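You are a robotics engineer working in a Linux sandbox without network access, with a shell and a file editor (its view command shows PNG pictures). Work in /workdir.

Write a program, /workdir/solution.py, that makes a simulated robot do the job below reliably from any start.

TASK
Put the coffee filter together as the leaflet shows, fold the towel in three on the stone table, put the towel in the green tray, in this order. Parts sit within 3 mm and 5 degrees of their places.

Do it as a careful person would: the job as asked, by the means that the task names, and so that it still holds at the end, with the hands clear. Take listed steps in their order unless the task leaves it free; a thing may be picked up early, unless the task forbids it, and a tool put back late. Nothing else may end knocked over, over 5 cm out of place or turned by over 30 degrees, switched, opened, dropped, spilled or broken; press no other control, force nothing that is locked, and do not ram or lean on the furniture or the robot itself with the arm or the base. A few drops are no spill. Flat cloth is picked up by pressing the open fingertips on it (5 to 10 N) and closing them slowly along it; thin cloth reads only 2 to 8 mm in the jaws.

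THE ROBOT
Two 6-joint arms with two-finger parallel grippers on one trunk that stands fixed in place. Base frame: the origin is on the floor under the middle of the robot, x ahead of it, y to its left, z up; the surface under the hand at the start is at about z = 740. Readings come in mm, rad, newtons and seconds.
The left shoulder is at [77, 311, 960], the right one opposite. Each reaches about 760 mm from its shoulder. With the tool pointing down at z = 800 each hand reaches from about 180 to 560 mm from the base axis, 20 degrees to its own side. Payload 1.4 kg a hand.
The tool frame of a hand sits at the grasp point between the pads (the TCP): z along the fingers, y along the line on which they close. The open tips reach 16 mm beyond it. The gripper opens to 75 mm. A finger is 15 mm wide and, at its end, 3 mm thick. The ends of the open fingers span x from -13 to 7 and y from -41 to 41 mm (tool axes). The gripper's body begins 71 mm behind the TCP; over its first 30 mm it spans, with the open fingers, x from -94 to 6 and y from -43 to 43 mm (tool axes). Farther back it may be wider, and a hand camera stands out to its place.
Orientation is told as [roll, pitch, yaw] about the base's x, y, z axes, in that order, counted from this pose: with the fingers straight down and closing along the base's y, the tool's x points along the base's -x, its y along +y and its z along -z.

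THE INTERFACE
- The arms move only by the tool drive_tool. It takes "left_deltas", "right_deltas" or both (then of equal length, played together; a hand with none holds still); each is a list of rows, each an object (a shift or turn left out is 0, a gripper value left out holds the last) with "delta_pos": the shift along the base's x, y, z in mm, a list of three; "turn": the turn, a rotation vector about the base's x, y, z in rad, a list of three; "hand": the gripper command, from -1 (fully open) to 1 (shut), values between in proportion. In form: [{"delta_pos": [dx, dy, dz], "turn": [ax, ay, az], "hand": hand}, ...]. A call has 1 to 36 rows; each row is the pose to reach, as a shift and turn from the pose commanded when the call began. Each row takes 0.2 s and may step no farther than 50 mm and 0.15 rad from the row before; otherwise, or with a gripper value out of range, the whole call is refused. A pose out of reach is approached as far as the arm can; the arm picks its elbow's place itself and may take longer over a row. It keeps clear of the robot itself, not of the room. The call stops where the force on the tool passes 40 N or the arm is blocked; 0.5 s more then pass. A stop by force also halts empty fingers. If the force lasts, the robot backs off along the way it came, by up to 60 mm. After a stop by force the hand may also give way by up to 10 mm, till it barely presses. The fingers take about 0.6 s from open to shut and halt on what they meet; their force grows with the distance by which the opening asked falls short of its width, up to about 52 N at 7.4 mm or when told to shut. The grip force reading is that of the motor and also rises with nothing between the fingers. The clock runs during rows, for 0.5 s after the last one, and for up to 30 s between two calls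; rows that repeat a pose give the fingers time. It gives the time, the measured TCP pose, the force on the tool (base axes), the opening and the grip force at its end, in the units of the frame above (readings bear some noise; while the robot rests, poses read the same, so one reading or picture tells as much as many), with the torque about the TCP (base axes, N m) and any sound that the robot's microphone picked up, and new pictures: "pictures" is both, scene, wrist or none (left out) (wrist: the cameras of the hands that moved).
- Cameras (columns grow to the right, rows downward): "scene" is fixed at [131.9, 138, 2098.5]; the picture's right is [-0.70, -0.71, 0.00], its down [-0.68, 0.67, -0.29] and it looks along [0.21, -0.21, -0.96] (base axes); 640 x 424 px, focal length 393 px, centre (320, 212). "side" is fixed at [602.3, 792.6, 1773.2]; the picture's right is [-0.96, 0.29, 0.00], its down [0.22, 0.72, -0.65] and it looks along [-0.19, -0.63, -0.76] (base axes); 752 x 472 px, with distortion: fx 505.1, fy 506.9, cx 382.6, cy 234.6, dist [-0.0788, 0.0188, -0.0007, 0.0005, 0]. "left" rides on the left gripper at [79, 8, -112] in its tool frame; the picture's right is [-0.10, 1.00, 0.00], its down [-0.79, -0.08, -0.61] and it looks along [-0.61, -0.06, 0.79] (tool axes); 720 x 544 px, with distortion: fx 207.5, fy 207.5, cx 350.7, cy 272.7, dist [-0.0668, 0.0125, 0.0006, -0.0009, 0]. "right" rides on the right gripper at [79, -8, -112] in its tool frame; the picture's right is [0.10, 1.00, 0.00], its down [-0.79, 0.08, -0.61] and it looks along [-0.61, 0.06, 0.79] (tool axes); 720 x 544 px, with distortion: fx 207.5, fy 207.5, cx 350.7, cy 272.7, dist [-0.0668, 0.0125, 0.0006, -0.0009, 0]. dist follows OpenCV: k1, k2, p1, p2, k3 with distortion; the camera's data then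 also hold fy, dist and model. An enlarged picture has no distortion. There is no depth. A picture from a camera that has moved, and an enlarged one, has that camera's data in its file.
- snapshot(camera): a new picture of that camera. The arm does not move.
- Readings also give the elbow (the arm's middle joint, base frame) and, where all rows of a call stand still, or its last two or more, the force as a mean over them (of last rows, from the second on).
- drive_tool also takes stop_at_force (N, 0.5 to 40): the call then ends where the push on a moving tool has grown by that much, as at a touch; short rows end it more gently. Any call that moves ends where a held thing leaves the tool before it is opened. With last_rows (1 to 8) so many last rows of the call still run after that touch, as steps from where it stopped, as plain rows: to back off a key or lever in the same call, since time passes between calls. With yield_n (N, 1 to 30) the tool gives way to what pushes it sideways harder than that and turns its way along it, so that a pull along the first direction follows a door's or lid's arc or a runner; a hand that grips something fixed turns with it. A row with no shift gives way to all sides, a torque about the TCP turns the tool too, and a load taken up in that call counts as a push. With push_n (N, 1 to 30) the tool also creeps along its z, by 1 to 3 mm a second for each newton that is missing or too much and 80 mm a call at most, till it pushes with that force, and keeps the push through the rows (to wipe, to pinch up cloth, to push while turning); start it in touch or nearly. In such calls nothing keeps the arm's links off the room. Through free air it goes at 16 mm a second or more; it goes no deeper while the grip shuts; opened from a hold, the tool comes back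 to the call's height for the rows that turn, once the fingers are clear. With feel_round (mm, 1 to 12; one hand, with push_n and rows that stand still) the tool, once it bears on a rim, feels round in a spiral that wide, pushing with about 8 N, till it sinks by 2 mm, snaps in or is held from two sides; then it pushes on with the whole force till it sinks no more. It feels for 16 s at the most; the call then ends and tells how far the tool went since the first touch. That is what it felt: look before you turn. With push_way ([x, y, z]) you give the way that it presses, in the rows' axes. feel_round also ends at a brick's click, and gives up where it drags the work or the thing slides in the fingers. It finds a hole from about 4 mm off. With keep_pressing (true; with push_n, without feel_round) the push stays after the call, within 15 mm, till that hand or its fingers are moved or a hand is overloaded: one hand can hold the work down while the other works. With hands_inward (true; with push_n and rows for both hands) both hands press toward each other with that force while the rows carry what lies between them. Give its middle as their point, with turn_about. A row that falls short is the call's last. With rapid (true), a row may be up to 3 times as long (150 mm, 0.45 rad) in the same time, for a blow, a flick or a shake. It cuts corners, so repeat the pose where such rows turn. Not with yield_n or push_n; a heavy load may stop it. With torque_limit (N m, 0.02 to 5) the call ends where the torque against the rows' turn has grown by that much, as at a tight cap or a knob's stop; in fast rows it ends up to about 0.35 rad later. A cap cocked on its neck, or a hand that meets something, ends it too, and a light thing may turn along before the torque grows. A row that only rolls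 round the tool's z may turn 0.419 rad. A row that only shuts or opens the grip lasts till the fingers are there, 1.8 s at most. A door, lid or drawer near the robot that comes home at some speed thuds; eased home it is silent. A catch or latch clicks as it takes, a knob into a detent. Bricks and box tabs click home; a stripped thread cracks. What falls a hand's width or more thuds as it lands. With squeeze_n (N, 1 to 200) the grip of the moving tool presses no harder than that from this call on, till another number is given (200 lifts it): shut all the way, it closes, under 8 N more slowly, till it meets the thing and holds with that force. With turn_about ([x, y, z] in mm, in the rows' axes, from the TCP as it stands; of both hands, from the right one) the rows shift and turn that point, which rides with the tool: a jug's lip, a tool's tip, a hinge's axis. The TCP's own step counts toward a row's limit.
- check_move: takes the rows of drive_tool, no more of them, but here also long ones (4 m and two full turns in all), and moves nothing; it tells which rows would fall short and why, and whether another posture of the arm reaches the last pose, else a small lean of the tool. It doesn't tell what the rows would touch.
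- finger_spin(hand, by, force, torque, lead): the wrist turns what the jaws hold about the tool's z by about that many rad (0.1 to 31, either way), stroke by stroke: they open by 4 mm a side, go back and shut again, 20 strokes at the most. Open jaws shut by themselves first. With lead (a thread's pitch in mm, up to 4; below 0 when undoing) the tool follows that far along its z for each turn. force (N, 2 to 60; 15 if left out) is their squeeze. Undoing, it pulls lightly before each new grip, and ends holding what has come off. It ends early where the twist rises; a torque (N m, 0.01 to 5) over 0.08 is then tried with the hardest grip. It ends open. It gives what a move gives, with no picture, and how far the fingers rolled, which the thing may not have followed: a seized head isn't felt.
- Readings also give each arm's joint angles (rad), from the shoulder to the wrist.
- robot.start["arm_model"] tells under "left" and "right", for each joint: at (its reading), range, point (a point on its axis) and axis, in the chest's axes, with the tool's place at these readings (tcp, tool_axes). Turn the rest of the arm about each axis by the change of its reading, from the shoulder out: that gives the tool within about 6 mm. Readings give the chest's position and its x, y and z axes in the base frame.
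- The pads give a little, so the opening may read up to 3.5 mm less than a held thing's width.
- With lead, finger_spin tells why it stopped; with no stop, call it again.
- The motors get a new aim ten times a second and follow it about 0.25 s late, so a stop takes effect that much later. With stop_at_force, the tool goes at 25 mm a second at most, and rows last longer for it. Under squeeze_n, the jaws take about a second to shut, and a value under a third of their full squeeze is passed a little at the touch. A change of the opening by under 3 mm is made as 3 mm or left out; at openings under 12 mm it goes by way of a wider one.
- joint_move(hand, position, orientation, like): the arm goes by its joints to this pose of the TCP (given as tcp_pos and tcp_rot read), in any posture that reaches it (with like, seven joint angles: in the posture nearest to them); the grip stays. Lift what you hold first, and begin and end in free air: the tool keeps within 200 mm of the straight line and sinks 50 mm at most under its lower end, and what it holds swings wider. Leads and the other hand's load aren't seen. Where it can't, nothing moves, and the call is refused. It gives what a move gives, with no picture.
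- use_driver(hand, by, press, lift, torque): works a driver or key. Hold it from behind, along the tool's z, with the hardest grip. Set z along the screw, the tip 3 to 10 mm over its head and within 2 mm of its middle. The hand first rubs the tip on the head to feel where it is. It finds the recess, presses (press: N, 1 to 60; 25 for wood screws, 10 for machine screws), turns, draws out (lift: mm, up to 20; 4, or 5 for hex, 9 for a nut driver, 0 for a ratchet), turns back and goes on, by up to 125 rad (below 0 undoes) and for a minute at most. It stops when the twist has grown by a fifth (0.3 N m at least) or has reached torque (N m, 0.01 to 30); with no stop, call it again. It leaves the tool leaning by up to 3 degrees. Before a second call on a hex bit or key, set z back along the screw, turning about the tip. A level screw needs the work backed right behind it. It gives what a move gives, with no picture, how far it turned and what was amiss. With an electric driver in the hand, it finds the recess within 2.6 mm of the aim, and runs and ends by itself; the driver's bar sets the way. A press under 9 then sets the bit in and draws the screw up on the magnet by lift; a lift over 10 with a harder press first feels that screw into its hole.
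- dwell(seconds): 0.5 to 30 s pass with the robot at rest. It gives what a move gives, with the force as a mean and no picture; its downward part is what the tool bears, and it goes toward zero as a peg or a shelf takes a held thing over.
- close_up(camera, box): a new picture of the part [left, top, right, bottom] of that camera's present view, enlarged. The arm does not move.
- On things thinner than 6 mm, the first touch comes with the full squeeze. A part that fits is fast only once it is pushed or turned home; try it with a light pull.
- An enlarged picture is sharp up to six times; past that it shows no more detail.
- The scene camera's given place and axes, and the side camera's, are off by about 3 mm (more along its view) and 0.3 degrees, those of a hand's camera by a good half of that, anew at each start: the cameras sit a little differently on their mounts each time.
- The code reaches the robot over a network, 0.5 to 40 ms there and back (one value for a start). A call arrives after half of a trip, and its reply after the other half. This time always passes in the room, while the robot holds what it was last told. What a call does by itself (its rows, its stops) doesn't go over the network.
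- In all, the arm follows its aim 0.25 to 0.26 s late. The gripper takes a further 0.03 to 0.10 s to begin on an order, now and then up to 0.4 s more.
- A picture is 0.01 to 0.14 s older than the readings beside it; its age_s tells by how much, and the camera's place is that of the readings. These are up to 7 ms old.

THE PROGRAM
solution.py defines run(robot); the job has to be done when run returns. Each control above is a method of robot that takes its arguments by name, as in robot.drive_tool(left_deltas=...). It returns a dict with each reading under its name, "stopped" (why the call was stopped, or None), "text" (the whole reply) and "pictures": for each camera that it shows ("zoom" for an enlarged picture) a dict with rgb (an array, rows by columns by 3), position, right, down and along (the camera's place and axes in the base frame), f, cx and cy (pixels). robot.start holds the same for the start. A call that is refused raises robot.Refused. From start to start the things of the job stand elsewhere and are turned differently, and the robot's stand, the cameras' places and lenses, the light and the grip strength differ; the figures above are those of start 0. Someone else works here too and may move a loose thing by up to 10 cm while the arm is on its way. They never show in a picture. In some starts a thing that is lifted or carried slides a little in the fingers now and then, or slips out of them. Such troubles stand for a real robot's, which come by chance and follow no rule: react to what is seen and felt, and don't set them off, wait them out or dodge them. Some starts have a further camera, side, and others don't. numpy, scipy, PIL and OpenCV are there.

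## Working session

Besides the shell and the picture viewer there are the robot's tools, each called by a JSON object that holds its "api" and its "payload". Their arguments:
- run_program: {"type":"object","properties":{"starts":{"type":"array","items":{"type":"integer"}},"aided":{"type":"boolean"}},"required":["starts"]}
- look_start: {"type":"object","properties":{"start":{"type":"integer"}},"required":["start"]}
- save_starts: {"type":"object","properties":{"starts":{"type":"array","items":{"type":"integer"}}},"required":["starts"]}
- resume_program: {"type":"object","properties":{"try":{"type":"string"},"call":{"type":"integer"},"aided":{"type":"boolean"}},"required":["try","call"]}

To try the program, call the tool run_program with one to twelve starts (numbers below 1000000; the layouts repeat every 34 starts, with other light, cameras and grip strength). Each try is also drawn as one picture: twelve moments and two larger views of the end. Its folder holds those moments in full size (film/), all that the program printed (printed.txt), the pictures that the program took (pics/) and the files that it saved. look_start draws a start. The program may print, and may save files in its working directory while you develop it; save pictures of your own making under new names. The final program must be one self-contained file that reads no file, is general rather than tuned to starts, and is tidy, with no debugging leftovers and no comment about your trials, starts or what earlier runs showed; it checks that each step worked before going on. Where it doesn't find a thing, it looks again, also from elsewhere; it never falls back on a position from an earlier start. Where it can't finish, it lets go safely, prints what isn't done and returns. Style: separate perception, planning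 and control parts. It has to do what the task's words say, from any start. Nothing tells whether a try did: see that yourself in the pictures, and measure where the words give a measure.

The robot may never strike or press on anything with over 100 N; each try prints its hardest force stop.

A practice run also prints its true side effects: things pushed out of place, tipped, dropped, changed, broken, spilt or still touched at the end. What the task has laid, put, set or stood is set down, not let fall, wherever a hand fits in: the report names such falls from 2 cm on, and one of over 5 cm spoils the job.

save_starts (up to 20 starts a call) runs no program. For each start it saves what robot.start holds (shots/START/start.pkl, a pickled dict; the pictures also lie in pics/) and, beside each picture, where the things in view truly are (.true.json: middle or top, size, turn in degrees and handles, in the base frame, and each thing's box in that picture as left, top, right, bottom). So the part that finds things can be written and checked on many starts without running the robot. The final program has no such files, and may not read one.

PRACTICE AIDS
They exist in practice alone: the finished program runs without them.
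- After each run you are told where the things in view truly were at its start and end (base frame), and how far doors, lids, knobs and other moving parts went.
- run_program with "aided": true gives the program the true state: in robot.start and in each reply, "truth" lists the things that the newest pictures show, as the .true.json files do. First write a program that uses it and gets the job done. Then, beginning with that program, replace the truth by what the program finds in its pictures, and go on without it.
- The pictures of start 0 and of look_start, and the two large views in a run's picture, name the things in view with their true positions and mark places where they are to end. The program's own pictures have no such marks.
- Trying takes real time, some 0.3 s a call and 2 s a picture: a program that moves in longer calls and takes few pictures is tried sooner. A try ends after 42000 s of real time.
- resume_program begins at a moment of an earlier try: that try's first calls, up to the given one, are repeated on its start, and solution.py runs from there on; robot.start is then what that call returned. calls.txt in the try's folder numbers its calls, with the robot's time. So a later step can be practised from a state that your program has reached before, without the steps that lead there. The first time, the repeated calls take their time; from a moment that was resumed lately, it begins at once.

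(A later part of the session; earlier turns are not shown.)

```bash
cd /workdir; cat src/a_head.py src/b_geometry.py
```

```text
"""Assemble the coffee filter, fold the towel in three and lay it in the green tray.

Lengths are in mm, angles in rad, and places in the robot's base frame.
"""
import copy
import itertools

import cv2
import numpy as np
from scipy import ndimage
from scipy.spatial.transform import Rotation

TABLE_Z = 740.0
BOARD_SIZE, BOARD_Z = (300.0, 130.0), TABLE_Z + 8
TRAY_SIZE, TRAY_RIM_Z, TRAY_FLOOR_Z = (340.0, 180.0), TABLE_Z + 22, TABLE_Z + 4
TOWEL_LENGTH, TOWEL_WIDTH = 420.0, 280.0
FULL_OPENING, FINGERTIP = 75.0, np.array([-3.0, 0.0, 16.0])
SIDES = ("left", "right")
UP = np.array([0.0, 0.0, 1.0])


class Failure(Exception):
    """A step could not be done."""


# ======================================================================== geometry

def unit(v):
    v = np.asarray(v, float)
    return v / max(np.linalg.norm(v), 1e-12)


def norm(v):
    return float(np.linalg.norm(v))


def rotation(vector):
    return cv2.Rodrigues(np.asarray(vector, float))[0]


def rotvec(matrix):
    return Rotation.from_matrix(matrix).as_rotvec()


def attitude(roll=0.0, pitch=0.0, yaw=0.0):
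    """Tool axes (columns) for angles counted from the fingers-down pose."""
    angles = np.stack(np.broadcast_arrays(roll, pitch, yaw), -1).astype(float)
    turns = Rotation.from_euler("xyz", angles.reshape(-1, 3)).as_matrix()
    return turns.reshape(angles.shape[:-1] + (3, 3)) * [-1.0, 1.0, -1.0]


def yaw_of(axes):
    return angle_of(axes[:2, 1]) - np.pi / 2


def heading(angle):
    return np.stack([np.cos(angle), np.sin(angle)], -1)


def angle_of(v):
    return np.arctan2(np.asarray(v)[..., 1], np.asarray(v)[..., 0])


def wrap(angle, period=2 * np.pi):
    return (angle + period / 2) % period - period / 2


def left_of(v):
    return np.asarray(v)[..., 1::-1] * [-1, 1]


def at(xy, z):
    xy = np.asarray(xy, float)
    return np.stack(np.broadcast_arrays(xy[..., 0], xy[..., 1], z), -1)


def fit(errors, x, mean, spread, scale, rounds=5):
    """Robust least squares: errors far beyond scale count little; x keeps near mean within spread."""
    x, spread = np.array(x, float), np.asarray(spread, float)
    for _ in range(rounds):
        e = errors(x)
        jacobian = np.array([(errors(x + step) - e) / 1e-4 for step in 1e-4 * np.diag(spread)])
        weighted = jacobian / (scale ** 2 + e * e)
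        x -= spread * np.linalg.solve(weighted @ jacobian.T + np.eye(len(x)), weighted @ e + (x - mean) / spread)
    return x


class Rect:
    """A rectangle on the table: middle, direction of the long side, length and width."""

    def __init__(self, middle, angle, length, width):
        self.middle, self.angle = np.array(middle, float), float(angle)
        self.length, self.width = float(length), float(width)
        self.along, self.across = heading(angle), left_of(heading(angle))

    def point(self, along, across):
        return self.middle + np.multiply.outer(along, self.along) + np.multiply.outer(across, self.across)

    def local(self, xy):
        return (np.asarray(xy)[..., :2] - self.middle) @ np.c_[self.along, self.across]

    def distance(self, xy):
        """Signed distance from the outline, negative inside."""
        d = np.abs(self.local(xy)) - [self.length / 2, self.width / 2]
        return np.linalg.norm(np.maximum(d, 0), axis=-1) + np.minimum(d.max(axis=-1), 0)

    def corners(self):
        return np.array([self.point(a * self.length / 2, b * self.width / 2)
                         for a, b in ((-1, -1), (1, -1), (1, 1), (-1, 1))])


class View:
    """A picture with its camera. Pixel (0, 0) is the middle of the first pixel."""

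    def __init__(self, picture):
        self.rgb = np.asarray(picture["rgb"])
        self.position = np.array(picture["position"], float)
        self.axes = Rotation.from_matrix(
            np.array([picture["right"], picture["down"], picture["along"]], float)).as_matrix()
        self.focal = np.array([picture["f"], picture.get("fy", picture["f"])], float)
        self.centre = np.array([picture["cx"], picture["cy"]], float) - 0.5
        self.dist = None if picture.get("dist") is None else np.array(picture["dist"], float)
        self.size = np.array(self.rgb.shape[1::-1])

    def moved(self, turn, shift):
        """The same picture with the camera carried along by x -> turn x + shift."""
        other = copy.copy(self)
        other.position, other.axes = turn @ self.position + shift, self.axes @ turn.T
        return other

    def project(self, points):
        q = (np.asarray(points, float) - self.position) @ self.axes.T
        xy = q[..., :2] / np.maximum(q[..., 2:], 1e-3)
        if self.dist is not None:
            k1, k2, p1, p2, k3 = self.dist
            x, y = xy[..., 0], xy[..., 1]
            r2 = np.minimum(x * x + y * y, 9.0)
            k = 1 + r2 * (k1 + r2 * (k2 + r2 * k3))
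            xy = np.stack([x * k + 2 * p1 * x * y + p2 * (r2 + 2 * x * x),
                           y * k + p1 * (r2 + 2 * y * y) + 2 * p2 * x * y], -1)
        return xy * self.focal + self.centre

    def sees(self, points, margin=0):
        u = self.project(points)
        ahead = (np.asarray(points, float) - self.position) @ self.axes[2] > 1
        return ahead & np.all((u >= margin) & (u <= self.size - 1 - margin), axis=-1)

    def rays(self, pixels):
        xy = (np.asarray(pixels, float) - self.centre) / self.focal
        if self.dist is not None:
            xy = cv2.undistortPointsIter(xy.reshape(-1, 1, 2), np.eye(3), self.dist, None, None,
                                         (cv2.TERM_CRITERIA_COUNT, 20, 0)).reshape(xy.shape)
        d = np.concatenate([xy, np.ones_like(xy[..., :1])], -1) @ self.axes
        return d / np.linalg.norm(d, axis=-1, keepdims=True)

    def on_level(self, pixels, z):
        d = self.rays(pixels)
        return self.position + d * ((z - self.position[2]) / d[..., 2:])


def sample(image, pixels):
    """Bilinear values of an image at pixel positions given as an array of rows by columns by 2."""
    u = np.asarray(pixels, np.float32)
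    return cv2.remap(image, u[..., 0], u[..., 1], cv2.INTER_LINEAR)


class Grid:
    """A map of a level patch of the room: rows run along x, columns along y."""

    def __init__(self, middle, half, step):
        self.step, self.count = step, int(2 * half / step) + 1
        self.origin = np.asarray(middle[:2], float) - half

    def world(self, cells):
        return self.origin + np.asarray(cells, float)[..., ::-1] * self.step

    def cells(self, xy):
        return ((np.asarray(xy, float)[..., :2] - self.origin) / self.step)[..., ::-1]

    def points(self):
        return self.world(np.stack(np.meshgrid(*[np.arange(self.count)] * 2), -1))

    def pixels(self, view, z):
        points = at(self.points(), z)
        return np.where(view.sees(points)[..., None], view.project(points), -9)


class Kinematics:
    """One arm's six working joints (swing, three hinges, wrist yaw, roll), from the robot's model."""

    JOINTS = [0, 1, 3, 4, 5, 6]

    def __init__(self, model, chest_position, chest_axes):
        origin, axes = np.array(chest_position, float), np.array(chest_axes, float)
        self.zero = np.array(model["at"], float)[self.JOINTS]
        self.limits = np.array(model["range"], float)[self.JOINTS]
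        self.points = np.array(model["point"], float)[self.JOINTS] @ axes + origin
        self.axes = np.array([unit(a) for a in np.array(model["axis"], float)[self.JOINTS] @ axes])
        self.tcp = np.array(model["tcp"], float) @ axes + origin
        self.tool = Rotation.from_matrix((np.array(model["tool_axes"], float) @ axes).T).as_matrix()
        self.base = self.points[0, :2]
        wrist = self.points[5] + self.axes[5] * ((self.points[4] - self.points[5]) @ self.axes[5])
        self.wrist = (wrist - self.tcp) @ self.tool
        self.shoulder = np.array([norm(self.points[1, :2] - self.base), self.points[1, 2]])
        self.links = np.linalg.norm(np.diff(np.r_[self.points[1:4], [wrist]], axis=0), axis=1)
        self.shape_zero = self.shape(self.tcp, self.tool)
        self.straight_elbow = self.zero[2] - self.shape_zero[2]
        self.signs = np.sign([wrap(self.shape(*self.forward(self.zero + step)) - self.shape_zero)[i]
                              for i, step in enumerate(0.05 * np.eye(6))])

    def chain(self, q):
        """Tool position and axes, and a point on and the direction of each joint's axis."""
        turn, shift, points, axes = np.eye(3), np.zeros(3), [], []
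        for point, axis, angle in zip(self.points, self.axes, q - self.zero):
            points.append(turn @ point + shift)
            axes.append(turn @ axis)
            step = rotation(axis * angle)
            shift, turn = turn @ (point - step @ point) + shift, turn @ step
        return turn @ self.tcp + shift, turn @ self.tool, np.array(points), np.array(axes)

    def forward(self, q):
        return self.chain(q)[:2]

    def bearing(self, xy):
        return angle_of(np.asarray(xy)[..., :2] - self.base)

    def shape(self, position, axes):
        """The angles from link to link for tool poses, elbow up; not a number out of reach."""
        wrist = position + axes @ self.wrist
        swing = self.bearing(wrist)
        outward, fingers = at(heading(swing), 0), axes[..., 2]
        sideways = np.cross(UP, outward)
        hand = np.arctan2(np.sum(fingers * outward, -1), fingers[..., 2])
        upper, fore, last = self.links
        out = np.linalg.norm(wrist[..., :2] - self.base, axis=-1) - last * np.sin(hand) - self.shoulder[0]
        up = wrist[..., 2] - last * np.cos(hand) - self.shoulder[1]
        cosine = (out ** 2 + up ** 2 - upper ** 2 - fore ** 2) / (2 * upper * fore)
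        elbow = np.arccos(np.where(abs(cosine) < 1, cosine, np.nan))
        shoulder = np.arctan2(out, up) - np.arctan2(fore * np.sin(elbow), upper + fore * np.cos(elbow))
        pivot = np.cross(sideways, fingers)
        return np.stack([swing, shoulder, elbow, hand - shoulder - elbow,
                         np.arcsin(np.clip(np.sum(fingers * sideways, -1), -1, 1)),
                         np.arctan2(np.sum(axes[..., 1] * pivot, -1), np.sum(axes[..., 0] * pivot, -1))], -1)

    def forearm(self, position, axes):
        """Points along the forearm for tool poses."""
        swing, shoulder, elbow = np.moveaxis(self.shape(position, axes)[..., :3, None], -2, 0)
        along = self.links[1] * np.array([0.0, 0.25, 0.5, 0.75])
        out = self.shoulder[0] + self.links[0] * np.sin(shoulder) + along * np.sin(shoulder + elbow)
        up = self.shoulder[1] + self.links[0] * np.cos(shoulder) + along * np.cos(shoulder + elbow)
        return at(self.base + out[..., None] * heading(swing), up)

    def inverse(self, position, axes):
        """Joint angles for tool poses, within the joints' ranges or not."""
        middle = self.limits.mean(axis=1)
        return middle + wrap(self.zero + self.signs * (self.shape(position, axes) - self.shape_zero) - middle)


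class ArmErrors:
    """How an arm's true joint angles differ from those read: offsets, play and sag."""

    PLAY = np.radians([0.1, 0.1, 0.05, 0.12, 0.22, 0.2])
    COMPLIANCE = np.radians([0.0, 0.1, 0.05, 0.6, 0.6, 0.0]) / 100
    MEAN = np.r_[np.zeros(6), 1.0, 1.0]
    SPREAD = np.r_[np.radians([1.2, 1.2, 1.2, 3.5, 2.5, 4.0]), 0.7, 1.0]

    def __init__(self, kinematics, values=MEAN):
        self.kinematics, self.values = kinematics, np.array(values)

    def shift(self, q, lean):
        """True minus read angles; lean is the way (-1 to 1) that each motor last pulled."""
        position, axes, points, joint_axes = self.kinematics.chain(q)
        arms = position + axes @ [-35, 0, -95] - points
        moment = arms[:, 0] * joint_axes[:, 1] - arms[:, 1] * joint_axes[:, 0] - [0, 350, 220, 0, 0, 0]
        return self.values[:6] - self.values[6] * self.PLAY * lean + self.values[7] * self.COMPLIANCE * moment

    def correct(self, view, q, lean):
        """A hand camera's view, moved from where it was read to where it truly is."""
        p0, r0 = self.kinematics.forward(q)
        p1, r1 = self.kinematics.forward(q + self.shift(q, lean))
        return view.moved(r1 @ r0.T, p1 - r1 @ r0.T @ p0)


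def correct_scene(view, error):
    """The scene camera's view, shifted by error[:3] and turned by error[3:]."""
    turn = rotation(error[3:])
    return view.moved(turn, view.position + error[:3] - turn @ view.position)
```

```bash
cd /workdir; cat src/d_room.py src/e_towel.py
```

```text
# ======================================================================== perception: the room

def soft(x):
    """0 below -0.5, 1 above 0.5 and a ramp between."""
    return np.clip(x + 0.5, 0, 1)


def disc(radius):
    return cv2.getStructuringElement(cv2.MORPH_ELLIPSE, (2 * int(radius) + 1,) * 2)


def blobs(mask):
    """The connected parts of a mask, the largest first."""
    count, labels, stats, _ = cv2.connectedComponentsWithStats(mask.astype(np.uint8))
    return [labels == i for i in sorted(range(1, count), key=lambda i: -stats[i, cv2.CC_STAT_AREA])[:12]]


def table_colour(view):
    """The colour of the bare table in a picture: that of the brighter half of the work area."""
    grid = Grid((430, -100), 260, 12)
    pixels = grid.pixels(view, TABLE_Z)
    colours = sample(cv2.GaussianBlur(view.rgb, (0, 0), 1.5), pixels)[pixels[..., 0] >= 0].astype(float) + 1
    if len(colours) < 20:
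        colours = view.rgb[::8, ::8].reshape(-1, 3).astype(float) + 1
    return np.median(colours[colours[:, 1] >= np.median(colours[:, 1])], axis=0)


class Colours:
    """What each pixel looks like, judged against the table's colour."""

    def __init__(self, view, table=None, blur=0.8):
        table = table_colour(view) if table is None else table
        self.relative = cv2.GaussianBlur(view.rgb.astype(np.float32), (0, 0), blur) / table.astype(np.float32)
        log = np.log(self.relative + 0.03)
        self.red, self.blue, self.light = log[..., 0] - log[..., 1], log[..., 2] - log[..., 1], log[..., 1]
        self.table = (soft((0.10 - abs(self.red)) / 0.08) * soft((0.13 - abs(self.blue)) / 0.08)
                      * soft((self.light + 0.8) / 0.3))
        self.tray = soft((-self.red - 0.25) / 0.4)
        self.board = soft((self.red - 0.12) / 0.16) * soft((-self.light - 0.15) / 0.3)


SLABS = {"tray": (TRAY_SIZE, TRAY_RIM_Z, 25.0), "board": (BOARD_SIZE, BOARD_Z, 8.0)}


def slab_outline(name, place, eye):
    """Points on the straight edges that bound the tray or the board as seen from eye.

    Gives them in the slab's own frame, with the edges' outward normals.
    """
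    (length, width), top, corner = SLABS[name]
    eye = Rect(place[:2], place[2], length, width).local(eye)
    points, normals = [], []
    for normal, reach, span in (((1, 0), length, width), ((-1, 0), length, width),
                                ((0, 1), width, length), ((0, -1), width, length)):
        normal = np.array(normal, float)
        z = TABLE_Z + 0.5 if eye @ normal > reach / 2 else top - 0.5
        for s in np.arange(corner - span / 2, span / 2 - corner, 8.0):
            points.append(at(normal * reach / 2 + left_of(normal) * s, z))
            normals.append(at(normal, 0))
    return np.array(points), np.array(normals)


def placed(points, place):
    return points @ rotation([0, 0, place[2]]).T + at(place, 0)


def match_outline(view, colours, name, place, search):
    """Where a slab's edges show near their expected places: own points, pixels, pixel normals."""
    own, normals = slab_outline(name, place, view.position)
    points = placed(own, place)
    seen = view.sees(points, 6) & (abs(np.linalg.norm(view.project(points) - view.centre, axis=1))
                                   < 1.7 * view.focal[0])
    own, normals, points = own[seen], normals[seen], points[seen]
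    if not len(own):
        return own, np.zeros((0, 2)), np.zeros((0, 2))
    pixels = view.project(points)
    along = view.project(placed(own + np.cross(UP, normals), place)) - pixels
    across = np.c_[-along[:, 1], along[:, 0]] / np.linalg.norm(along, axis=1, keepdims=True)
    across *= np.sign(np.sum((view.project(placed(own + normals, place)) - pixels) * across, 1))[:, None]
    span, offsets = 10, np.arange(-search - 5, search + 5.1, 0.5)
    lines = pixels[:, None] + across[:, None] * offsets[None, :, None]
    slab = np.cumsum(sample(getattr(colours, name), lines), 1) / span
    table = np.cumsum(sample(colours.table, lines), 1) / span
    score = ((2 * slab[:, span:-span] - slab[:, :-2 * span] - slab[:, 2 * span:])
             * (table[:, 2 * span:] - table[:, span:-span] > 0.25))
    good, best = score.max(1) > 0.4, score.argmax(1) + span
    tint = sample(colours.relative[..., 0] - colours.relative[..., 1], lines) * (1 if name == "board" else -1)
    near = best[:, None] + np.arange(-5, 6)
    drop = np.maximum(-np.take_along_axis(np.diff(tint, axis=1), near, 1), 0) ** 2 + 1e-9
    shift = np.sum(drop * (offsets[near] + 0.25), 1) / drop.sum(1)
    return own[good], (pixels + across * shift[:, None])[good], across[good]


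def outline_error(view, place, match):
    own, pixels, across = match
    return np.sum((view.project(placed(own, place)) - pixels) * across, 1)


def find_slab(view, name):
    """The place (x, y, direction) of the tray or the board in a picture from above, or None."""
    (length, width), top, _ = SLABS[name]
    colours, grid = Colours(view), Grid((430, -100), 560, 5)
    pixels = grid.pixels(view, top)
    slab, table = sample(getattr(colours, name), pixels), sample(colours.table, pixels)
    reach = int(length / 2 + 50) // grid.step
    local = np.stack(np.meshgrid(*[np.arange(-reach, reach + 1)] * 2), -1)[..., ::-1] * grid.step
    best, place = 0.0, None
    for angle in np.radians(np.arange(-90, 90, 4)):
        distance = Rect((0, 0), angle, length, width).distance(local)
        inside, around = (distance < 0).astype(np.float32), ((distance > 4) & (distance < 30)).astype(np.float32)
        score = (cv2.filter2D(slab - 0.5 * table, -1, inside / inside.sum(), borderType=cv2.BORDER_CONSTANT)
                 + cv2.filter2D(0.5 * table - slab, -1, around / around.sum(), borderType=cv2.BORDER_CONSTANT))
        _, value, _, cell = cv2.minMaxLoc(score)
        if value > best:
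            best, place = value, np.r_[grid.world(cell), angle]
    if best < 0.45:
        return None
    for search in (8, 4, 3):
        match = match_outline(view, colours, name, place, search)
        if len(match[0]) < 20:
            return None
        place = fit(lambda x: outline_error(view, x, match), place, place, [10, 10, 0.1], 1.0)
    return place


def calibrate(kinematics, scene_views, hand_shots, places):
    """Both arms' errors and the scene camera's error, from views of the tray and the board.

    hand_shots are (view, side, joint readings, lean); places are the slabs' rough places.
    Also gives the slabs' places and the misfit of each camera's edge points.
    """
    names = list(places)
    cameras = ["scene"] * len(scene_views) + [side for _, side, _, _ in hand_shots]
    colours = [Colours(view) for view in scene_views + [shot[0] for shot in hand_shots]]
    mean = np.r_[ArmErrors.MEAN, ArmErrors.MEAN, np.zeros(9), np.concatenate([places[name] for name in names])]
    spread = np.r_[ArmErrors.SPREAD, ArmErrors.SPREAD, 3, 3, 5, [0.005] * 3, [0.5] * 3, [30, 30, 0.1] * len(names)]

    def unpack(x):
        arms = {side: ArmErrors(kinematics[side], x[8 * i:8 * i + 8]) for i, side in enumerate(SIDES)}
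        views = ([correct_scene(view, x[16:22]) for view in scene_views]
                 + [arms[side].correct(view, q, lean) for view, side, q, lean in hand_shots])
        return arms, views, dict(zip(names, x[25:].reshape(-1, 3)))

    def errors(x):
        _, views, slabs = unpack(x)
        edge_bias = dict(zip(SIDES + ("scene",), x[22:25]))
        return [np.concatenate([outline_error(view, slabs[name], match[name]) for name in names]) - edge_bias[camera]
                for view, match, camera in zip(views, matches, cameras)]

    x = mean
    for search, scale in ((40, 16.0), (25, 8.0), (12, 4.0), (6, 2.5), (4, 2.0)):
        _, views, slabs = unpack(x)
        matches = [{name: match_outline(view, tint, name, slabs[name], 5 if camera == "scene" else search)
                    for name in names} for view, tint, camera in zip(views, colours, cameras)]
        weights = [3.0 if camera == "scene" else 1.0 for camera in cameras]
        x = fit(lambda x: np.concatenate([w * e for w, e in zip(weights, errors(x))]), x, mean, spread / 2, scale, 3)
    misfit = {camera: np.abs(np.concatenate([e for e, c in zip(errors(x), cameras) if c == camera]))
              for camera in set(cameras)}
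    arms, _, slabs = unpack(x)
    return arms, x[16:22], slabs, misfit


# ======================================================================== perception: the towel

STRIPE_INSET = 21.5


def towel_pattern(a, b):
    """The towel's redness a mm in from a long edge and b mm in from a short one."""
    lines = np.maximum(soft((4 - abs(wrap(a - 20, 40))) / 4), soft((4 - abs(wrap(b - 52, 40))) / 4) * (b > 30))
    stripe = soft((7.5 - abs(b - STRIPE_INSET)) / 4)
    return np.maximum(0.52 * lines, stripe) * soft(a / 4) * soft(b / 4)


def steps_from(mask, cell):
    """For each cell of a mask, the length in cells of the way to it from one of them."""
    steps, reached = np.zeros(mask.shape), np.zeros(mask.shape, np.uint8)
    reached[cell] = 1
    kernels = [cv2.getStructuringElement(shape, (3, 3)) for shape in (cv2.MORPH_CROSS, cv2.MORPH_RECT)]
    for count in itertools.count(1):
        grown = cv2.dilate(reached, kernels[count % 2]) & mask
        if np.array_equal(grown, reached):
            return steps
        steps[grown > reached], reached = count, grown


class Edge:
    """A place on the towel's outline or at the end of a stripe, with the way out of the cloth there."""

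    def __init__(self, point, outward, corner=0.0, body=None, stripe=None):
        self.point, self.outward = np.array(point, float), unit(outward)
        self.corner, self.body, self.stripe = corner, body, stripe
        self.bare, self.partner, self.breadth = 1.0, None, 40.0

    @property
    def flat(self):
        """Whether this is a corner of the towel that lies flat."""
        return self.corner > 0.58


class Cloth:
    """The towel as a picture shows it, mapped onto the table."""

    def __init__(self, view, middle, half, ignore, table=None):
        self.grid = Grid(middle, half, 1.5)
        colours = Colours(view, table, 1.0)
        pixels = self.grid.pixels(view, TABLE_Z + 2)
        red = sample((colours.red + 0.4 * colours.blue) * soft((colours.relative[..., 0] - 0.25) / 0.15), pixels)
        wood = cv2.dilate(cv2.morphologyEx((red > 0.14).astype(np.uint8), cv2.MORPH_OPEN, disc(15)), disc(4))
        self.red = np.where(wood | ignore(self.grid.points()), 0, red).astype(np.float32)
        self.seen = (pixels[..., 0] >= 0) & (wood == 0)
        lines = cv2.morphologyEx((self.red > 0.3).astype(np.uint8), cv2.MORPH_OPEN, np.ones((2, 2), np.uint8))
        closed = cv2.morphologyEx(np.pad(lines, 25), cv2.MORPH_CLOSE, disc(19))[25:-25, 25:-25]
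        self.mask = ndimage.binary_fill_holes(max(blobs(closed) + [closed < 0], key=lambda b: self.red[b].sum()))
        self.area = self.mask.sum() * self.grid.step ** 2
        self.points = self.grid.points()[self.mask]
        self.ends, self.tips = [], []
        if self.area > 3000:
            self.middle = self.points.mean(axis=0)
            self.ends = self.stripe_ends()
            for edge in self.ends:
                beyond = edge.point + np.outer([10, 16, 22], edge.outward)
                edge.bare = 1 - float(self.values(self.mask, beyond).mean())
            self.tips = self.outline_tips()

    def hems(self):
        """The short edges that show whole with both corners flat, each as its left and right corner.

        Left and right are as seen from the cloth's side.
        """
        return [(a, a.partner) for a in self.ends
                if a.flat and a.partner.flat and abs(a.stripe - TOWEL_WIDTH) < 22
                and a.body @ left_of(a.outward) > 0 > a.partner.body @ left_of(a.partner.outward)]

    def box(self):
        """The smallest rectangle round the towel."""
        middle, size, angle = cv2.minAreaRect(self.points.astype(np.float32))
        return Rect(middle, np.radians(angle) + np.pi / 2 * (size[1] > size[0]), max(size), min(size))

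    def values(self, image, xy):
        xy = np.asarray(xy, float)
        return sample(image.astype(np.float32), self.grid.cells(xy.reshape(-1, xy.shape[-2], 2))).reshape(xy.shape[:-1])

    def stripes(self):
        """The middle line of each visible piece of the dark stripes."""
        dark = cv2.morphologyEx((self.mask & (self.red > 0.76)).astype(np.uint8), cv2.MORPH_OPEN, disc(1))
        for piece in blobs(dark):
            window = ndimage.find_objects(piece.astype(int))[0]
            mask, xy = piece[window].astype(np.uint8), self.grid.points()[window]
            if mask.sum() * self.grid.step ** 2 < 220:
                break
            steps = steps_from(mask, tuple(np.argwhere(mask)[0]))
            steps = steps_from(mask, np.unravel_index(steps.argmax(), steps.shape)) // 4
            line = np.array([xy[(steps == k) & (mask > 0)].mean(axis=0) for k in range(int(steps.max()) + 1)])
            if len(line) >= 6:
                yield line[2:-2]
            else:
                middle = xy[mask > 0].mean(axis=0)
                yield middle + np.outer([-1, 1], np.linalg.svd(xy[mask > 0] - middle, full_matrices=False)[2][0])

    def stripe_ends(self):
        ends = []
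        for line in self.stripes():
            pair = []
            for path in (line, line[::-1]):
                outward = unit(path[0] - path[min(5, len(path) - 1)])
                ray = path[0] + np.outer(np.arange(0, 30, 0.5), outward)
                pair.append(self.corner_at(ray[np.argmax(self.values(self.red, ray) < 0.55)], outward))
            way = np.r_[[pair[0].point], line[1:-1:2], [pair[1].point]]
            pair[0].stripe = pair[1].stripe = float(np.linalg.norm(np.diff(way, axis=0), axis=1).sum())
            pair[0].partner, pair[1].partner = pair[::-1]
            ends += pair
        return ends

    def corner_at(self, point, outward):
        """A stripe's end, with how well the pattern there fits that of a corner of the towel."""
        a, b = (v.ravel() for v in np.meshgrid(np.arange(3.0, 70, 2), np.r_[3:11:2, 33:66:2]))
        pattern = towel_pattern(a, b)
        pattern = unit(pattern - pattern.mean())
        poses = list(itertools.product((1, -1), np.arange(-0.2, 0.21, 0.05), (-4, -2, 0, 2, 4), (-2, 0, 2)))
        hand, turn, inward, aside = np.array(poses, float).T[..., None]
        out = heading(angle_of(outward) + turn)
        xy = point - out * (a + inward)[..., None] + left_of(out) * (hand * (b - STRIPE_INSET + aside))[..., None]
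        red = np.minimum(self.values(self.red, xy), 0.6)
        red -= red.mean(axis=1, keepdims=True)
        scores = red @ pattern / (np.linalg.norm(red, axis=1) + 0.2)
        best = scores.argmax()
        return Edge(point, outward, float(scores[best]), left_of(outward) * hand[best, 0])

    def tip(self, direction, among=None):
        """The place that stands out farthest this way: a flat corner if one lies there."""
        points = self.points if among is None else self.points[among]
        point = points[np.argmax(points @ direction)]
        corners = [edge for edge in self.ends if edge.flat and edge.bare > 0.5 and norm(edge.point - point) < 42]
        if corners:
            return max(corners, key=lambda edge: edge.corner)
        near = self.points[np.linalg.norm(self.points - point, axis=1) < 45]
        edge = Edge(point, point - near.mean(axis=0))
        edge.breadth = len(near) * self.grid.step ** 2 / 45
        return edge

    def outline_tips(self):
        """The places that stand out farthest, all round."""
        tips = []
        for tip in map(self.tip, heading(np.arange(16) * np.pi / 8)):
            if all(norm(tip.point - other.point) > 35 for other in tips):
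                tips.append(tip)
        return tips
```

```bash
cd /workdir; cat src/f_plan.py src/fb_plan_towel.py
```

```text
# ======================================================================== planning: ways for the hands

HAND_BALLS = np.array([(-3, 0, 5), (-25, 0, -30), (-42, 0, -114), (79, 0, -112), (-44, 0, -150), (-44, 0, -200),
                       (-44, 0, -240)], float)
BALL_RADII = np.array([30, 35, 65, 28, 42, 45, 45, 40, 40, 40, 40], float)
TRAVEL_Z = 935.0


def arm_balls(arm, position, axes):
    """The middles of the balls that cover the hand, its camera and the forearm."""
    hand = position[..., None, :] + np.swapaxes(axes @ HAND_BALLS.T, -1, -2)
    return np.concatenate([hand, arm.kinematics.forearm(position, axes)], axis=-2)


def outside(*excesses):
    """The distance from a box, given by how far a point lies beyond each of its faces."""
    excess = np.array(np.broadcast_arrays(*excesses))
    return np.linalg.norm(np.maximum(excess, 0), axis=0) + np.minimum(excess.max(axis=0), 0)


class Room:
    """The space on and over the table. The tray and the board stand side by side along its front edge."""

    def __init__(self, tray, board, posts=()):
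        self.tray, self.board, self.posts = tray, board, list(posts)
        frame = Rect((tray.middle + board.middle) / 2, angle_of(board.middle - tray.middle) - np.pi / 2, 0, 0)
        self.table = Rect(frame.point(65, 0), frame.angle, 500, norm(board.middle - tray.middle) + 500)

    def floor_space(self, xy):
        """How far points on the table are from its bounds and from all that stands on it."""
        return np.min([-self.table.distance(xy), self.tray.distance(xy), self.board.distance(xy),
                       self.post_space(xy)], axis=0)

    def post_space(self, xy):
        return np.min([np.linalg.norm(xy[..., :2] - post[:2], axis=-1) - post[2] for post in self.posts], axis=0)

    def ball_space(self, arm, balls):
        """The least gap between an arm's balls and the table, leaflet, walls, own stand and posts."""
        x, y, z = np.moveaxis(balls, -1, 0)
        along, across = np.moveaxis(self.table.local(balls), -1, 0)
        gaps = [z - TABLE_Z + 1000 * (np.arange(len(BALL_RADII)) < 2), 470 - along, outside(265 - along, z - 1020),
                across + self.table.width / 2 + 15, outside(x - 150, abs(y) - 420, z - 850)]
        for px, py, radius, top in self.posts + [(*arm.kinematics.base, 40.0, 1000.0)]:
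            gaps.append(outside(np.hypot(x - px, y - py) - radius, z - top))
        return np.min(np.min(gaps, axis=0) - BALL_RADII, axis=-1)


def stance(xy, z, yaw, roll=0.0):
    """Where the fingertips are, and how the hand is turned and rolled; its tilt is left to the planner."""
    return np.array([xy[0], xy[1], z, yaw, roll], float)


class Route:
    """Tool poses that take the fingertips of one or both hands, in step, through their stances.

    lack is the most by which a pose falls short of room or reach. With an endless step only the
    stances themselves are judged.
    """

    TILTS = np.arange(-0.5, 1.31, 0.05)
    MARGIN = 14.0

    def __init__(self, room, arms, ways, step=45.0, best_tilt=0.1):
        self.room, self.arms, self.best_tilt = room, arms, best_tilt
        rows, first_tilts = {}, {}
        for side in ways:
            position, axes = arms[side].aim
            roll, pitch, yaw = Rotation.from_matrix(axes * [-1, 1, -1]).as_euler("xyz")
            rows[side], first_tilts[side] = [np.r_[position + axes @ FINGERTIP, yaw, roll]], -pitch
        for goals, size in zip(zip(*ways.values()), np.broadcast_to(step, len(next(iter(ways.values()))))):
            moves = [goal - rows[side][-1] for side, goal in zip(ways, goals)]
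            count = int(np.ceil(max(max(norm(move[:3]) / size, 375 * norm(move[3:]) / size, 0.5) for move in moves)))
            for side, move in zip(ways, moves):
                rows[side] += [rows[side][-1] + move * (i + 1) / count for i in range(count)]
        self.poses, self.tilts, self.lack = {}, {}, 0.0
        for side in ways:
            self.choose_tilts(side, np.array(rows[side][1:]), first_tilts[side], 1000 / np.max(step))
        left, right = (arm_balls(arms[side], *self.poses.get(side, arms[side].aim)) for side in SIDES)
        gaps = np.linalg.norm(left[..., None, :] - right[..., None, :, :], axis=-1) - BALL_RADII - BALL_RADII[:, None]
        self.arm_gap = np.nanmin(gaps)
        self.lack = max(self.lack, self.MARGIN + 3 - self.arm_gap)

    def choose_tilts(self, side, stances, first, stiffness):
        """The smoothest outward tilts near the best one with which the arm reaches the stances and keeps clear."""
        arm = self.arms[side]
        axes = attitude(stances[:, 4:], -self.TILTS, stances[:, 3:4])
        positions = stances[:, None, :3] - axes @ FINGERTIP
        lack = np.nan_to_num(np.maximum(self.MARGIN - self.room.ball_space(arm, arm_balls(arm, positions, axes)), 0))
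        lack += 3.0 * ~arm.reaches(positions, axes) + 100.0 * ~arm.reaches(positions, axes, 0.0)
        change = stiffness * (self.TILTS[:, None] - self.TILTS) ** 2
        total, links = stiffness * (self.TILTS - first) ** 2, []
        for cost in 10 * lack + abs(self.TILTS - self.best_tilt):
            links.append(np.argmin(total + change, axis=1))
            total = np.min(total + change, axis=1) + cost
        chosen = [int(total.argmin())]
        for link in links[:0:-1]:
            chosen.insert(0, link[chosen[0]])
        index = np.arange(len(stances)), np.array(chosen)
        self.poses[side], self.tilts[side] = (positions[index], axes[index]), self.TILTS[chosen]
        self.lack = max(self.lack, float(lack[index].max()))

    def paths(self, openings=None):
        return {side: [(p, r, openings and openings[side]) for p, r in zip(*poses)]
                for side, poses in self.poses.items()}


# ======================================================================== planning: the towel

HANG_Z = TABLE_Z + TOWEL_LENGTH + 30
THIRD = TOWEL_LENGTH / 3
OTHER = {"left": "right", "right": "left"}


class Pinch:
    """A pinch at the towel's outline.

    The outer finger lands beside the cloth, a little lower than the inner one, which lands on it.
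    A narrow tip is taken between both fingers.
    """

    GAP, BITE, ROLL, INSET = 10.0, 32.0, 0.05, 16.0

    def __init__(self, edge, yaw):
        self.edge, self.yaw = edge, yaw
        outer = edge.outward @ left_of(heading(yaw))
        if abs(outer) < 0.6:
            self.width, self.roll, self.xy = 62.0, 0.0, edge.point - 24 * edge.outward
        else:
            bite = self.BITE + (0 if edge.flat else 6)
            self.width, self.roll = self.GAP + bite, -self.ROLL * np.sign(outer)
            self.xy = edge.point - edge.outward * (bite - self.GAP) / 2
            if edge.flat:
                self.xy = self.xy - edge.body * (STRIPE_INSET - self.INSET)

    def at(self, z):
        return stance(self.xy, z, self.yaw, self.roll)

    def way(self):
        return [self.at(z) for z in (TRAVEL_Z, TABLE_Z + 45, TABLE_Z + 10)]


class TowelPlanner:
    """Chooses where to take the towel, and its ways over the lane between the tray and the board."""

    def __init__(self, room, rig):
        self.room, self.rig, self.arms = room, rig, rig.arms
        self.missed = []
        self.lane = self.find_lane()

    def fits(self, ways, step=np.inf):
        route = Route(self.room, self.arms, ways, step)
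        return route.lack <= 0 and (step == np.inf or route.arm_gap > 60 or self.rig.is_clear(route.paths()))

    def abreast(self, places, lane=None):
        """Ways of both hands side by side through places (along, aside, z, span)."""
        lane = lane or self.lane
        return {side: [stance(lane.point(along, aside + arm.sign * span / 2), z, lane.angle)
                       for along, aside, z, span in places] for side, arm in self.arms.items()}

    def alone(self, side, places):
        """A way of one hand through places (along, toward its own side, z)."""
        arm = self.arms[side]
        points = [(self.lane.point(along, arm.sign * aside), z) for along, aside, z in places]
        return {side: [stance(xy, z, arm.kinematics.bearing(xy)) for xy, z in points]}

    def first_fit(self, choices, step=np.inf):
        ways = next((ways for ways in choices if self.fits(ways, step)), None)
        if ways is None:
            raise Failure("the hands have no room to lay the towel")
        return ways

    def find_lane(self):
        """The roomiest strip for the towel; its middle is where the far edge is to lie."""
        table, lanes = self.room.table, []
        along = np.arange(-2 * THIRD - 20, 21, 20.0)
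        for far, aside, turn in itertools.product(range(45, 130, 20), range(-150, 151, 10), (0, -0.08, 0.08)):
            lane = Rect(table.point(far, aside), table.angle + turn, 0, 0)
            points = lane.point(along, 0 * along)
            lane.width = 2 * min(self.room.tray.distance(points).min(), self.room.board.distance(points).min())
            if lane.width > TOWEL_WIDTH + 20:
                lanes.append((min(lane.width, 400) - 0.25 * abs(lane.middle[1]) - 200 * abs(turn) - 0.3 * abs(far - 85),
                              lane))
        span = TOWEL_WIDTH - 2 * Pinch.BITE
        places = (30, 0, HANG_Z, span), (10, 0, TABLE_Z, span + 40), (-2 * THIRD, 0, TABLE_Z, span)
        return next((lane for _, lane in sorted(lanes, key=lambda entry: -entry[0])[:150]
                     if self.fits(self.abreast(places, lane))), None)

    def pinches(self, side, edge, exact=False):
        """The pinches that this hand can make at an edge, the best first."""
        arm, found = self.arms[side], []
        bearing = arm.kinematics.bearing(edge.point)
        slants = {0: 0.0} if exact else {0: 0.0, 0.5: 0.5, -0.5: 0.5}
        if edge.breadth < 36:
            slants = {np.pi / 2: 0.0, np.pi / 2 + 0.4: 0.3, np.pi / 2 - 0.4: 0.3, 0: 0.6}
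        for slant, flip in itertools.product(slants, (0, np.pi)):
            pinch = Pinch(edge, bearing + wrap(angle_of(edge.outward) - np.pi / 2 + slant + flip - bearing))
            fingers = pinch.xy + np.outer([-1, 1], left_of(heading(pinch.yaw))) * (pinch.width / 2 + 5)
            if abs(pinch.yaw - bearing) < 2.0 and self.room.floor_space(fingers).min() > 5:
                route = Route(self.room, self.arms, {side: [pinch.at(TABLE_Z)]}, np.inf)
                if route.lack <= 0:
                    found.append((route.tilts[side][-1] + slants[slant] + 0.2 * abs(pinch.yaw - bearing), pinch))
        return [pinch for _, pinch in sorted(found, key=lambda entry: entry[0])]

    def pinch_at(self, side, edge):
        return next((pinch for pinch in self.pinches(side, edge) if self.fits({side: pinch.way()}, 60.0)), None)

    def first_pinch(self, cloth):
        """The hand and the pinch most likely to take the towel by one corner alone."""
        def worth(choice):
            side, edge = choice
            striped = any(norm(end.point - edge.point) < 40 for end in cloth.ends)
            far = norm(edge.point - self.arms[side].kinematics.base)
            return (edge.flat + 0.4 * striped - edge.breadth / 40 + norm(edge.point - cloth.middle) / 150
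                    - max(far - 520, 0) / 200 + 0.2 * (side == "left")
                    - sum(norm(edge.point - point) < 30 for point in self.missed))

        for side, edge in sorted(itertools.product(SIDES, cloth.tips), key=worth, reverse=True):
            pinch = self.pinch_at(side, edge)
            if pinch:
                return side, pinch
        raise Failure("no hand can take the towel where it lies")

    def hem_pinches(self, hem):
        """Untwisted pinches at both corners of a hem that lies away from the robot, or None."""
        pinches = {}
        for side, edge in zip(SIDES, hem):
            yaw = angle_of(edge.outward * self.arms[side].sign) - np.pi / 2
            pinches[side] = next((p for p in self.pinches(side, edge, True) if abs(wrap(p.yaw - yaw)) < 0.1), None)
        if all(pinches.values()) and self.fits({side: pinches[side].way() for side in SIDES}, 60.0):
            return pinches
        return None

    def gather(self, stances, z, span):
        """Ways from these stances up and round, till the hands stand abreast over the lane."""
        left, right = (stances[side] for side in SIDES)
        middle, apart = (left + right)[:2] / 2, (left - right)[:2]
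        turn = wrap(self.lane.angle + np.pi / 2 - angle_of(apart))
        level = max(left[2], right[2], TABLE_Z + 170)
        ways = {side: [np.r_[start[:2], max(start[2], TABLE_Z + 70), start[3:]]] for side, start in stances.items()}
        for u in (0.05, 0.35, 0.7, 1.0):
            half = heading(angle_of(apart) + u * turn) * (norm(apart) + u * (span - norm(apart))) / 2
            for side, start in stances.items():
                xy = middle + u * (self.lane.point(-90, 0) - middle) + self.arms[side].sign * half
                ways[side].append(stance(xy, level + u * (z - level), start[3] + u * (self.lane.angle - start[3]),
                                         (1 - u) * start[4]))
        return ways

    def tail_way(self, side):
        """A way that lets the towel hang from one hand and lays its lower end out toward the other."""
        def way(along, aside, travel):
            return self.alone(side, [(along + u * travel[0], aside + u * travel[1], z)
                                     for u, z in ((0, TABLE_Z + 490), (0.25, TABLE_Z + 455), (1, TABLE_Z + 250))])

        def roomy(stances):
            return self.room.post_space(stances).min() > 80 and self.room.table.distance(stances).max() < -45

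        ways = (way(along, aside, travel) for along in (-30, -70, -110) for aside in (-70, -40, 0, -100)
                for travel in ((-190, 190), (-220, 150), (-150, 220), (-240, 100), (-100, 240)))
        return self.first_fit(ways for ways in ways if roomy(np.array(ways[side])))

    def points_way(self, span):
        """Ways that lay down the two points that hang from the taut diagonal."""
        return self.first_fit(self.abreast([(near + 210, aside, TABLE_Z + 275, span), (near, aside, TABLE_Z + 65, span)])
                              for near in (-250, -220, -190) for aside in (-50, -70, -30, -90, -110)
                              if self.room.table.distance(self.lane.point(near, 0)) < -45)
```

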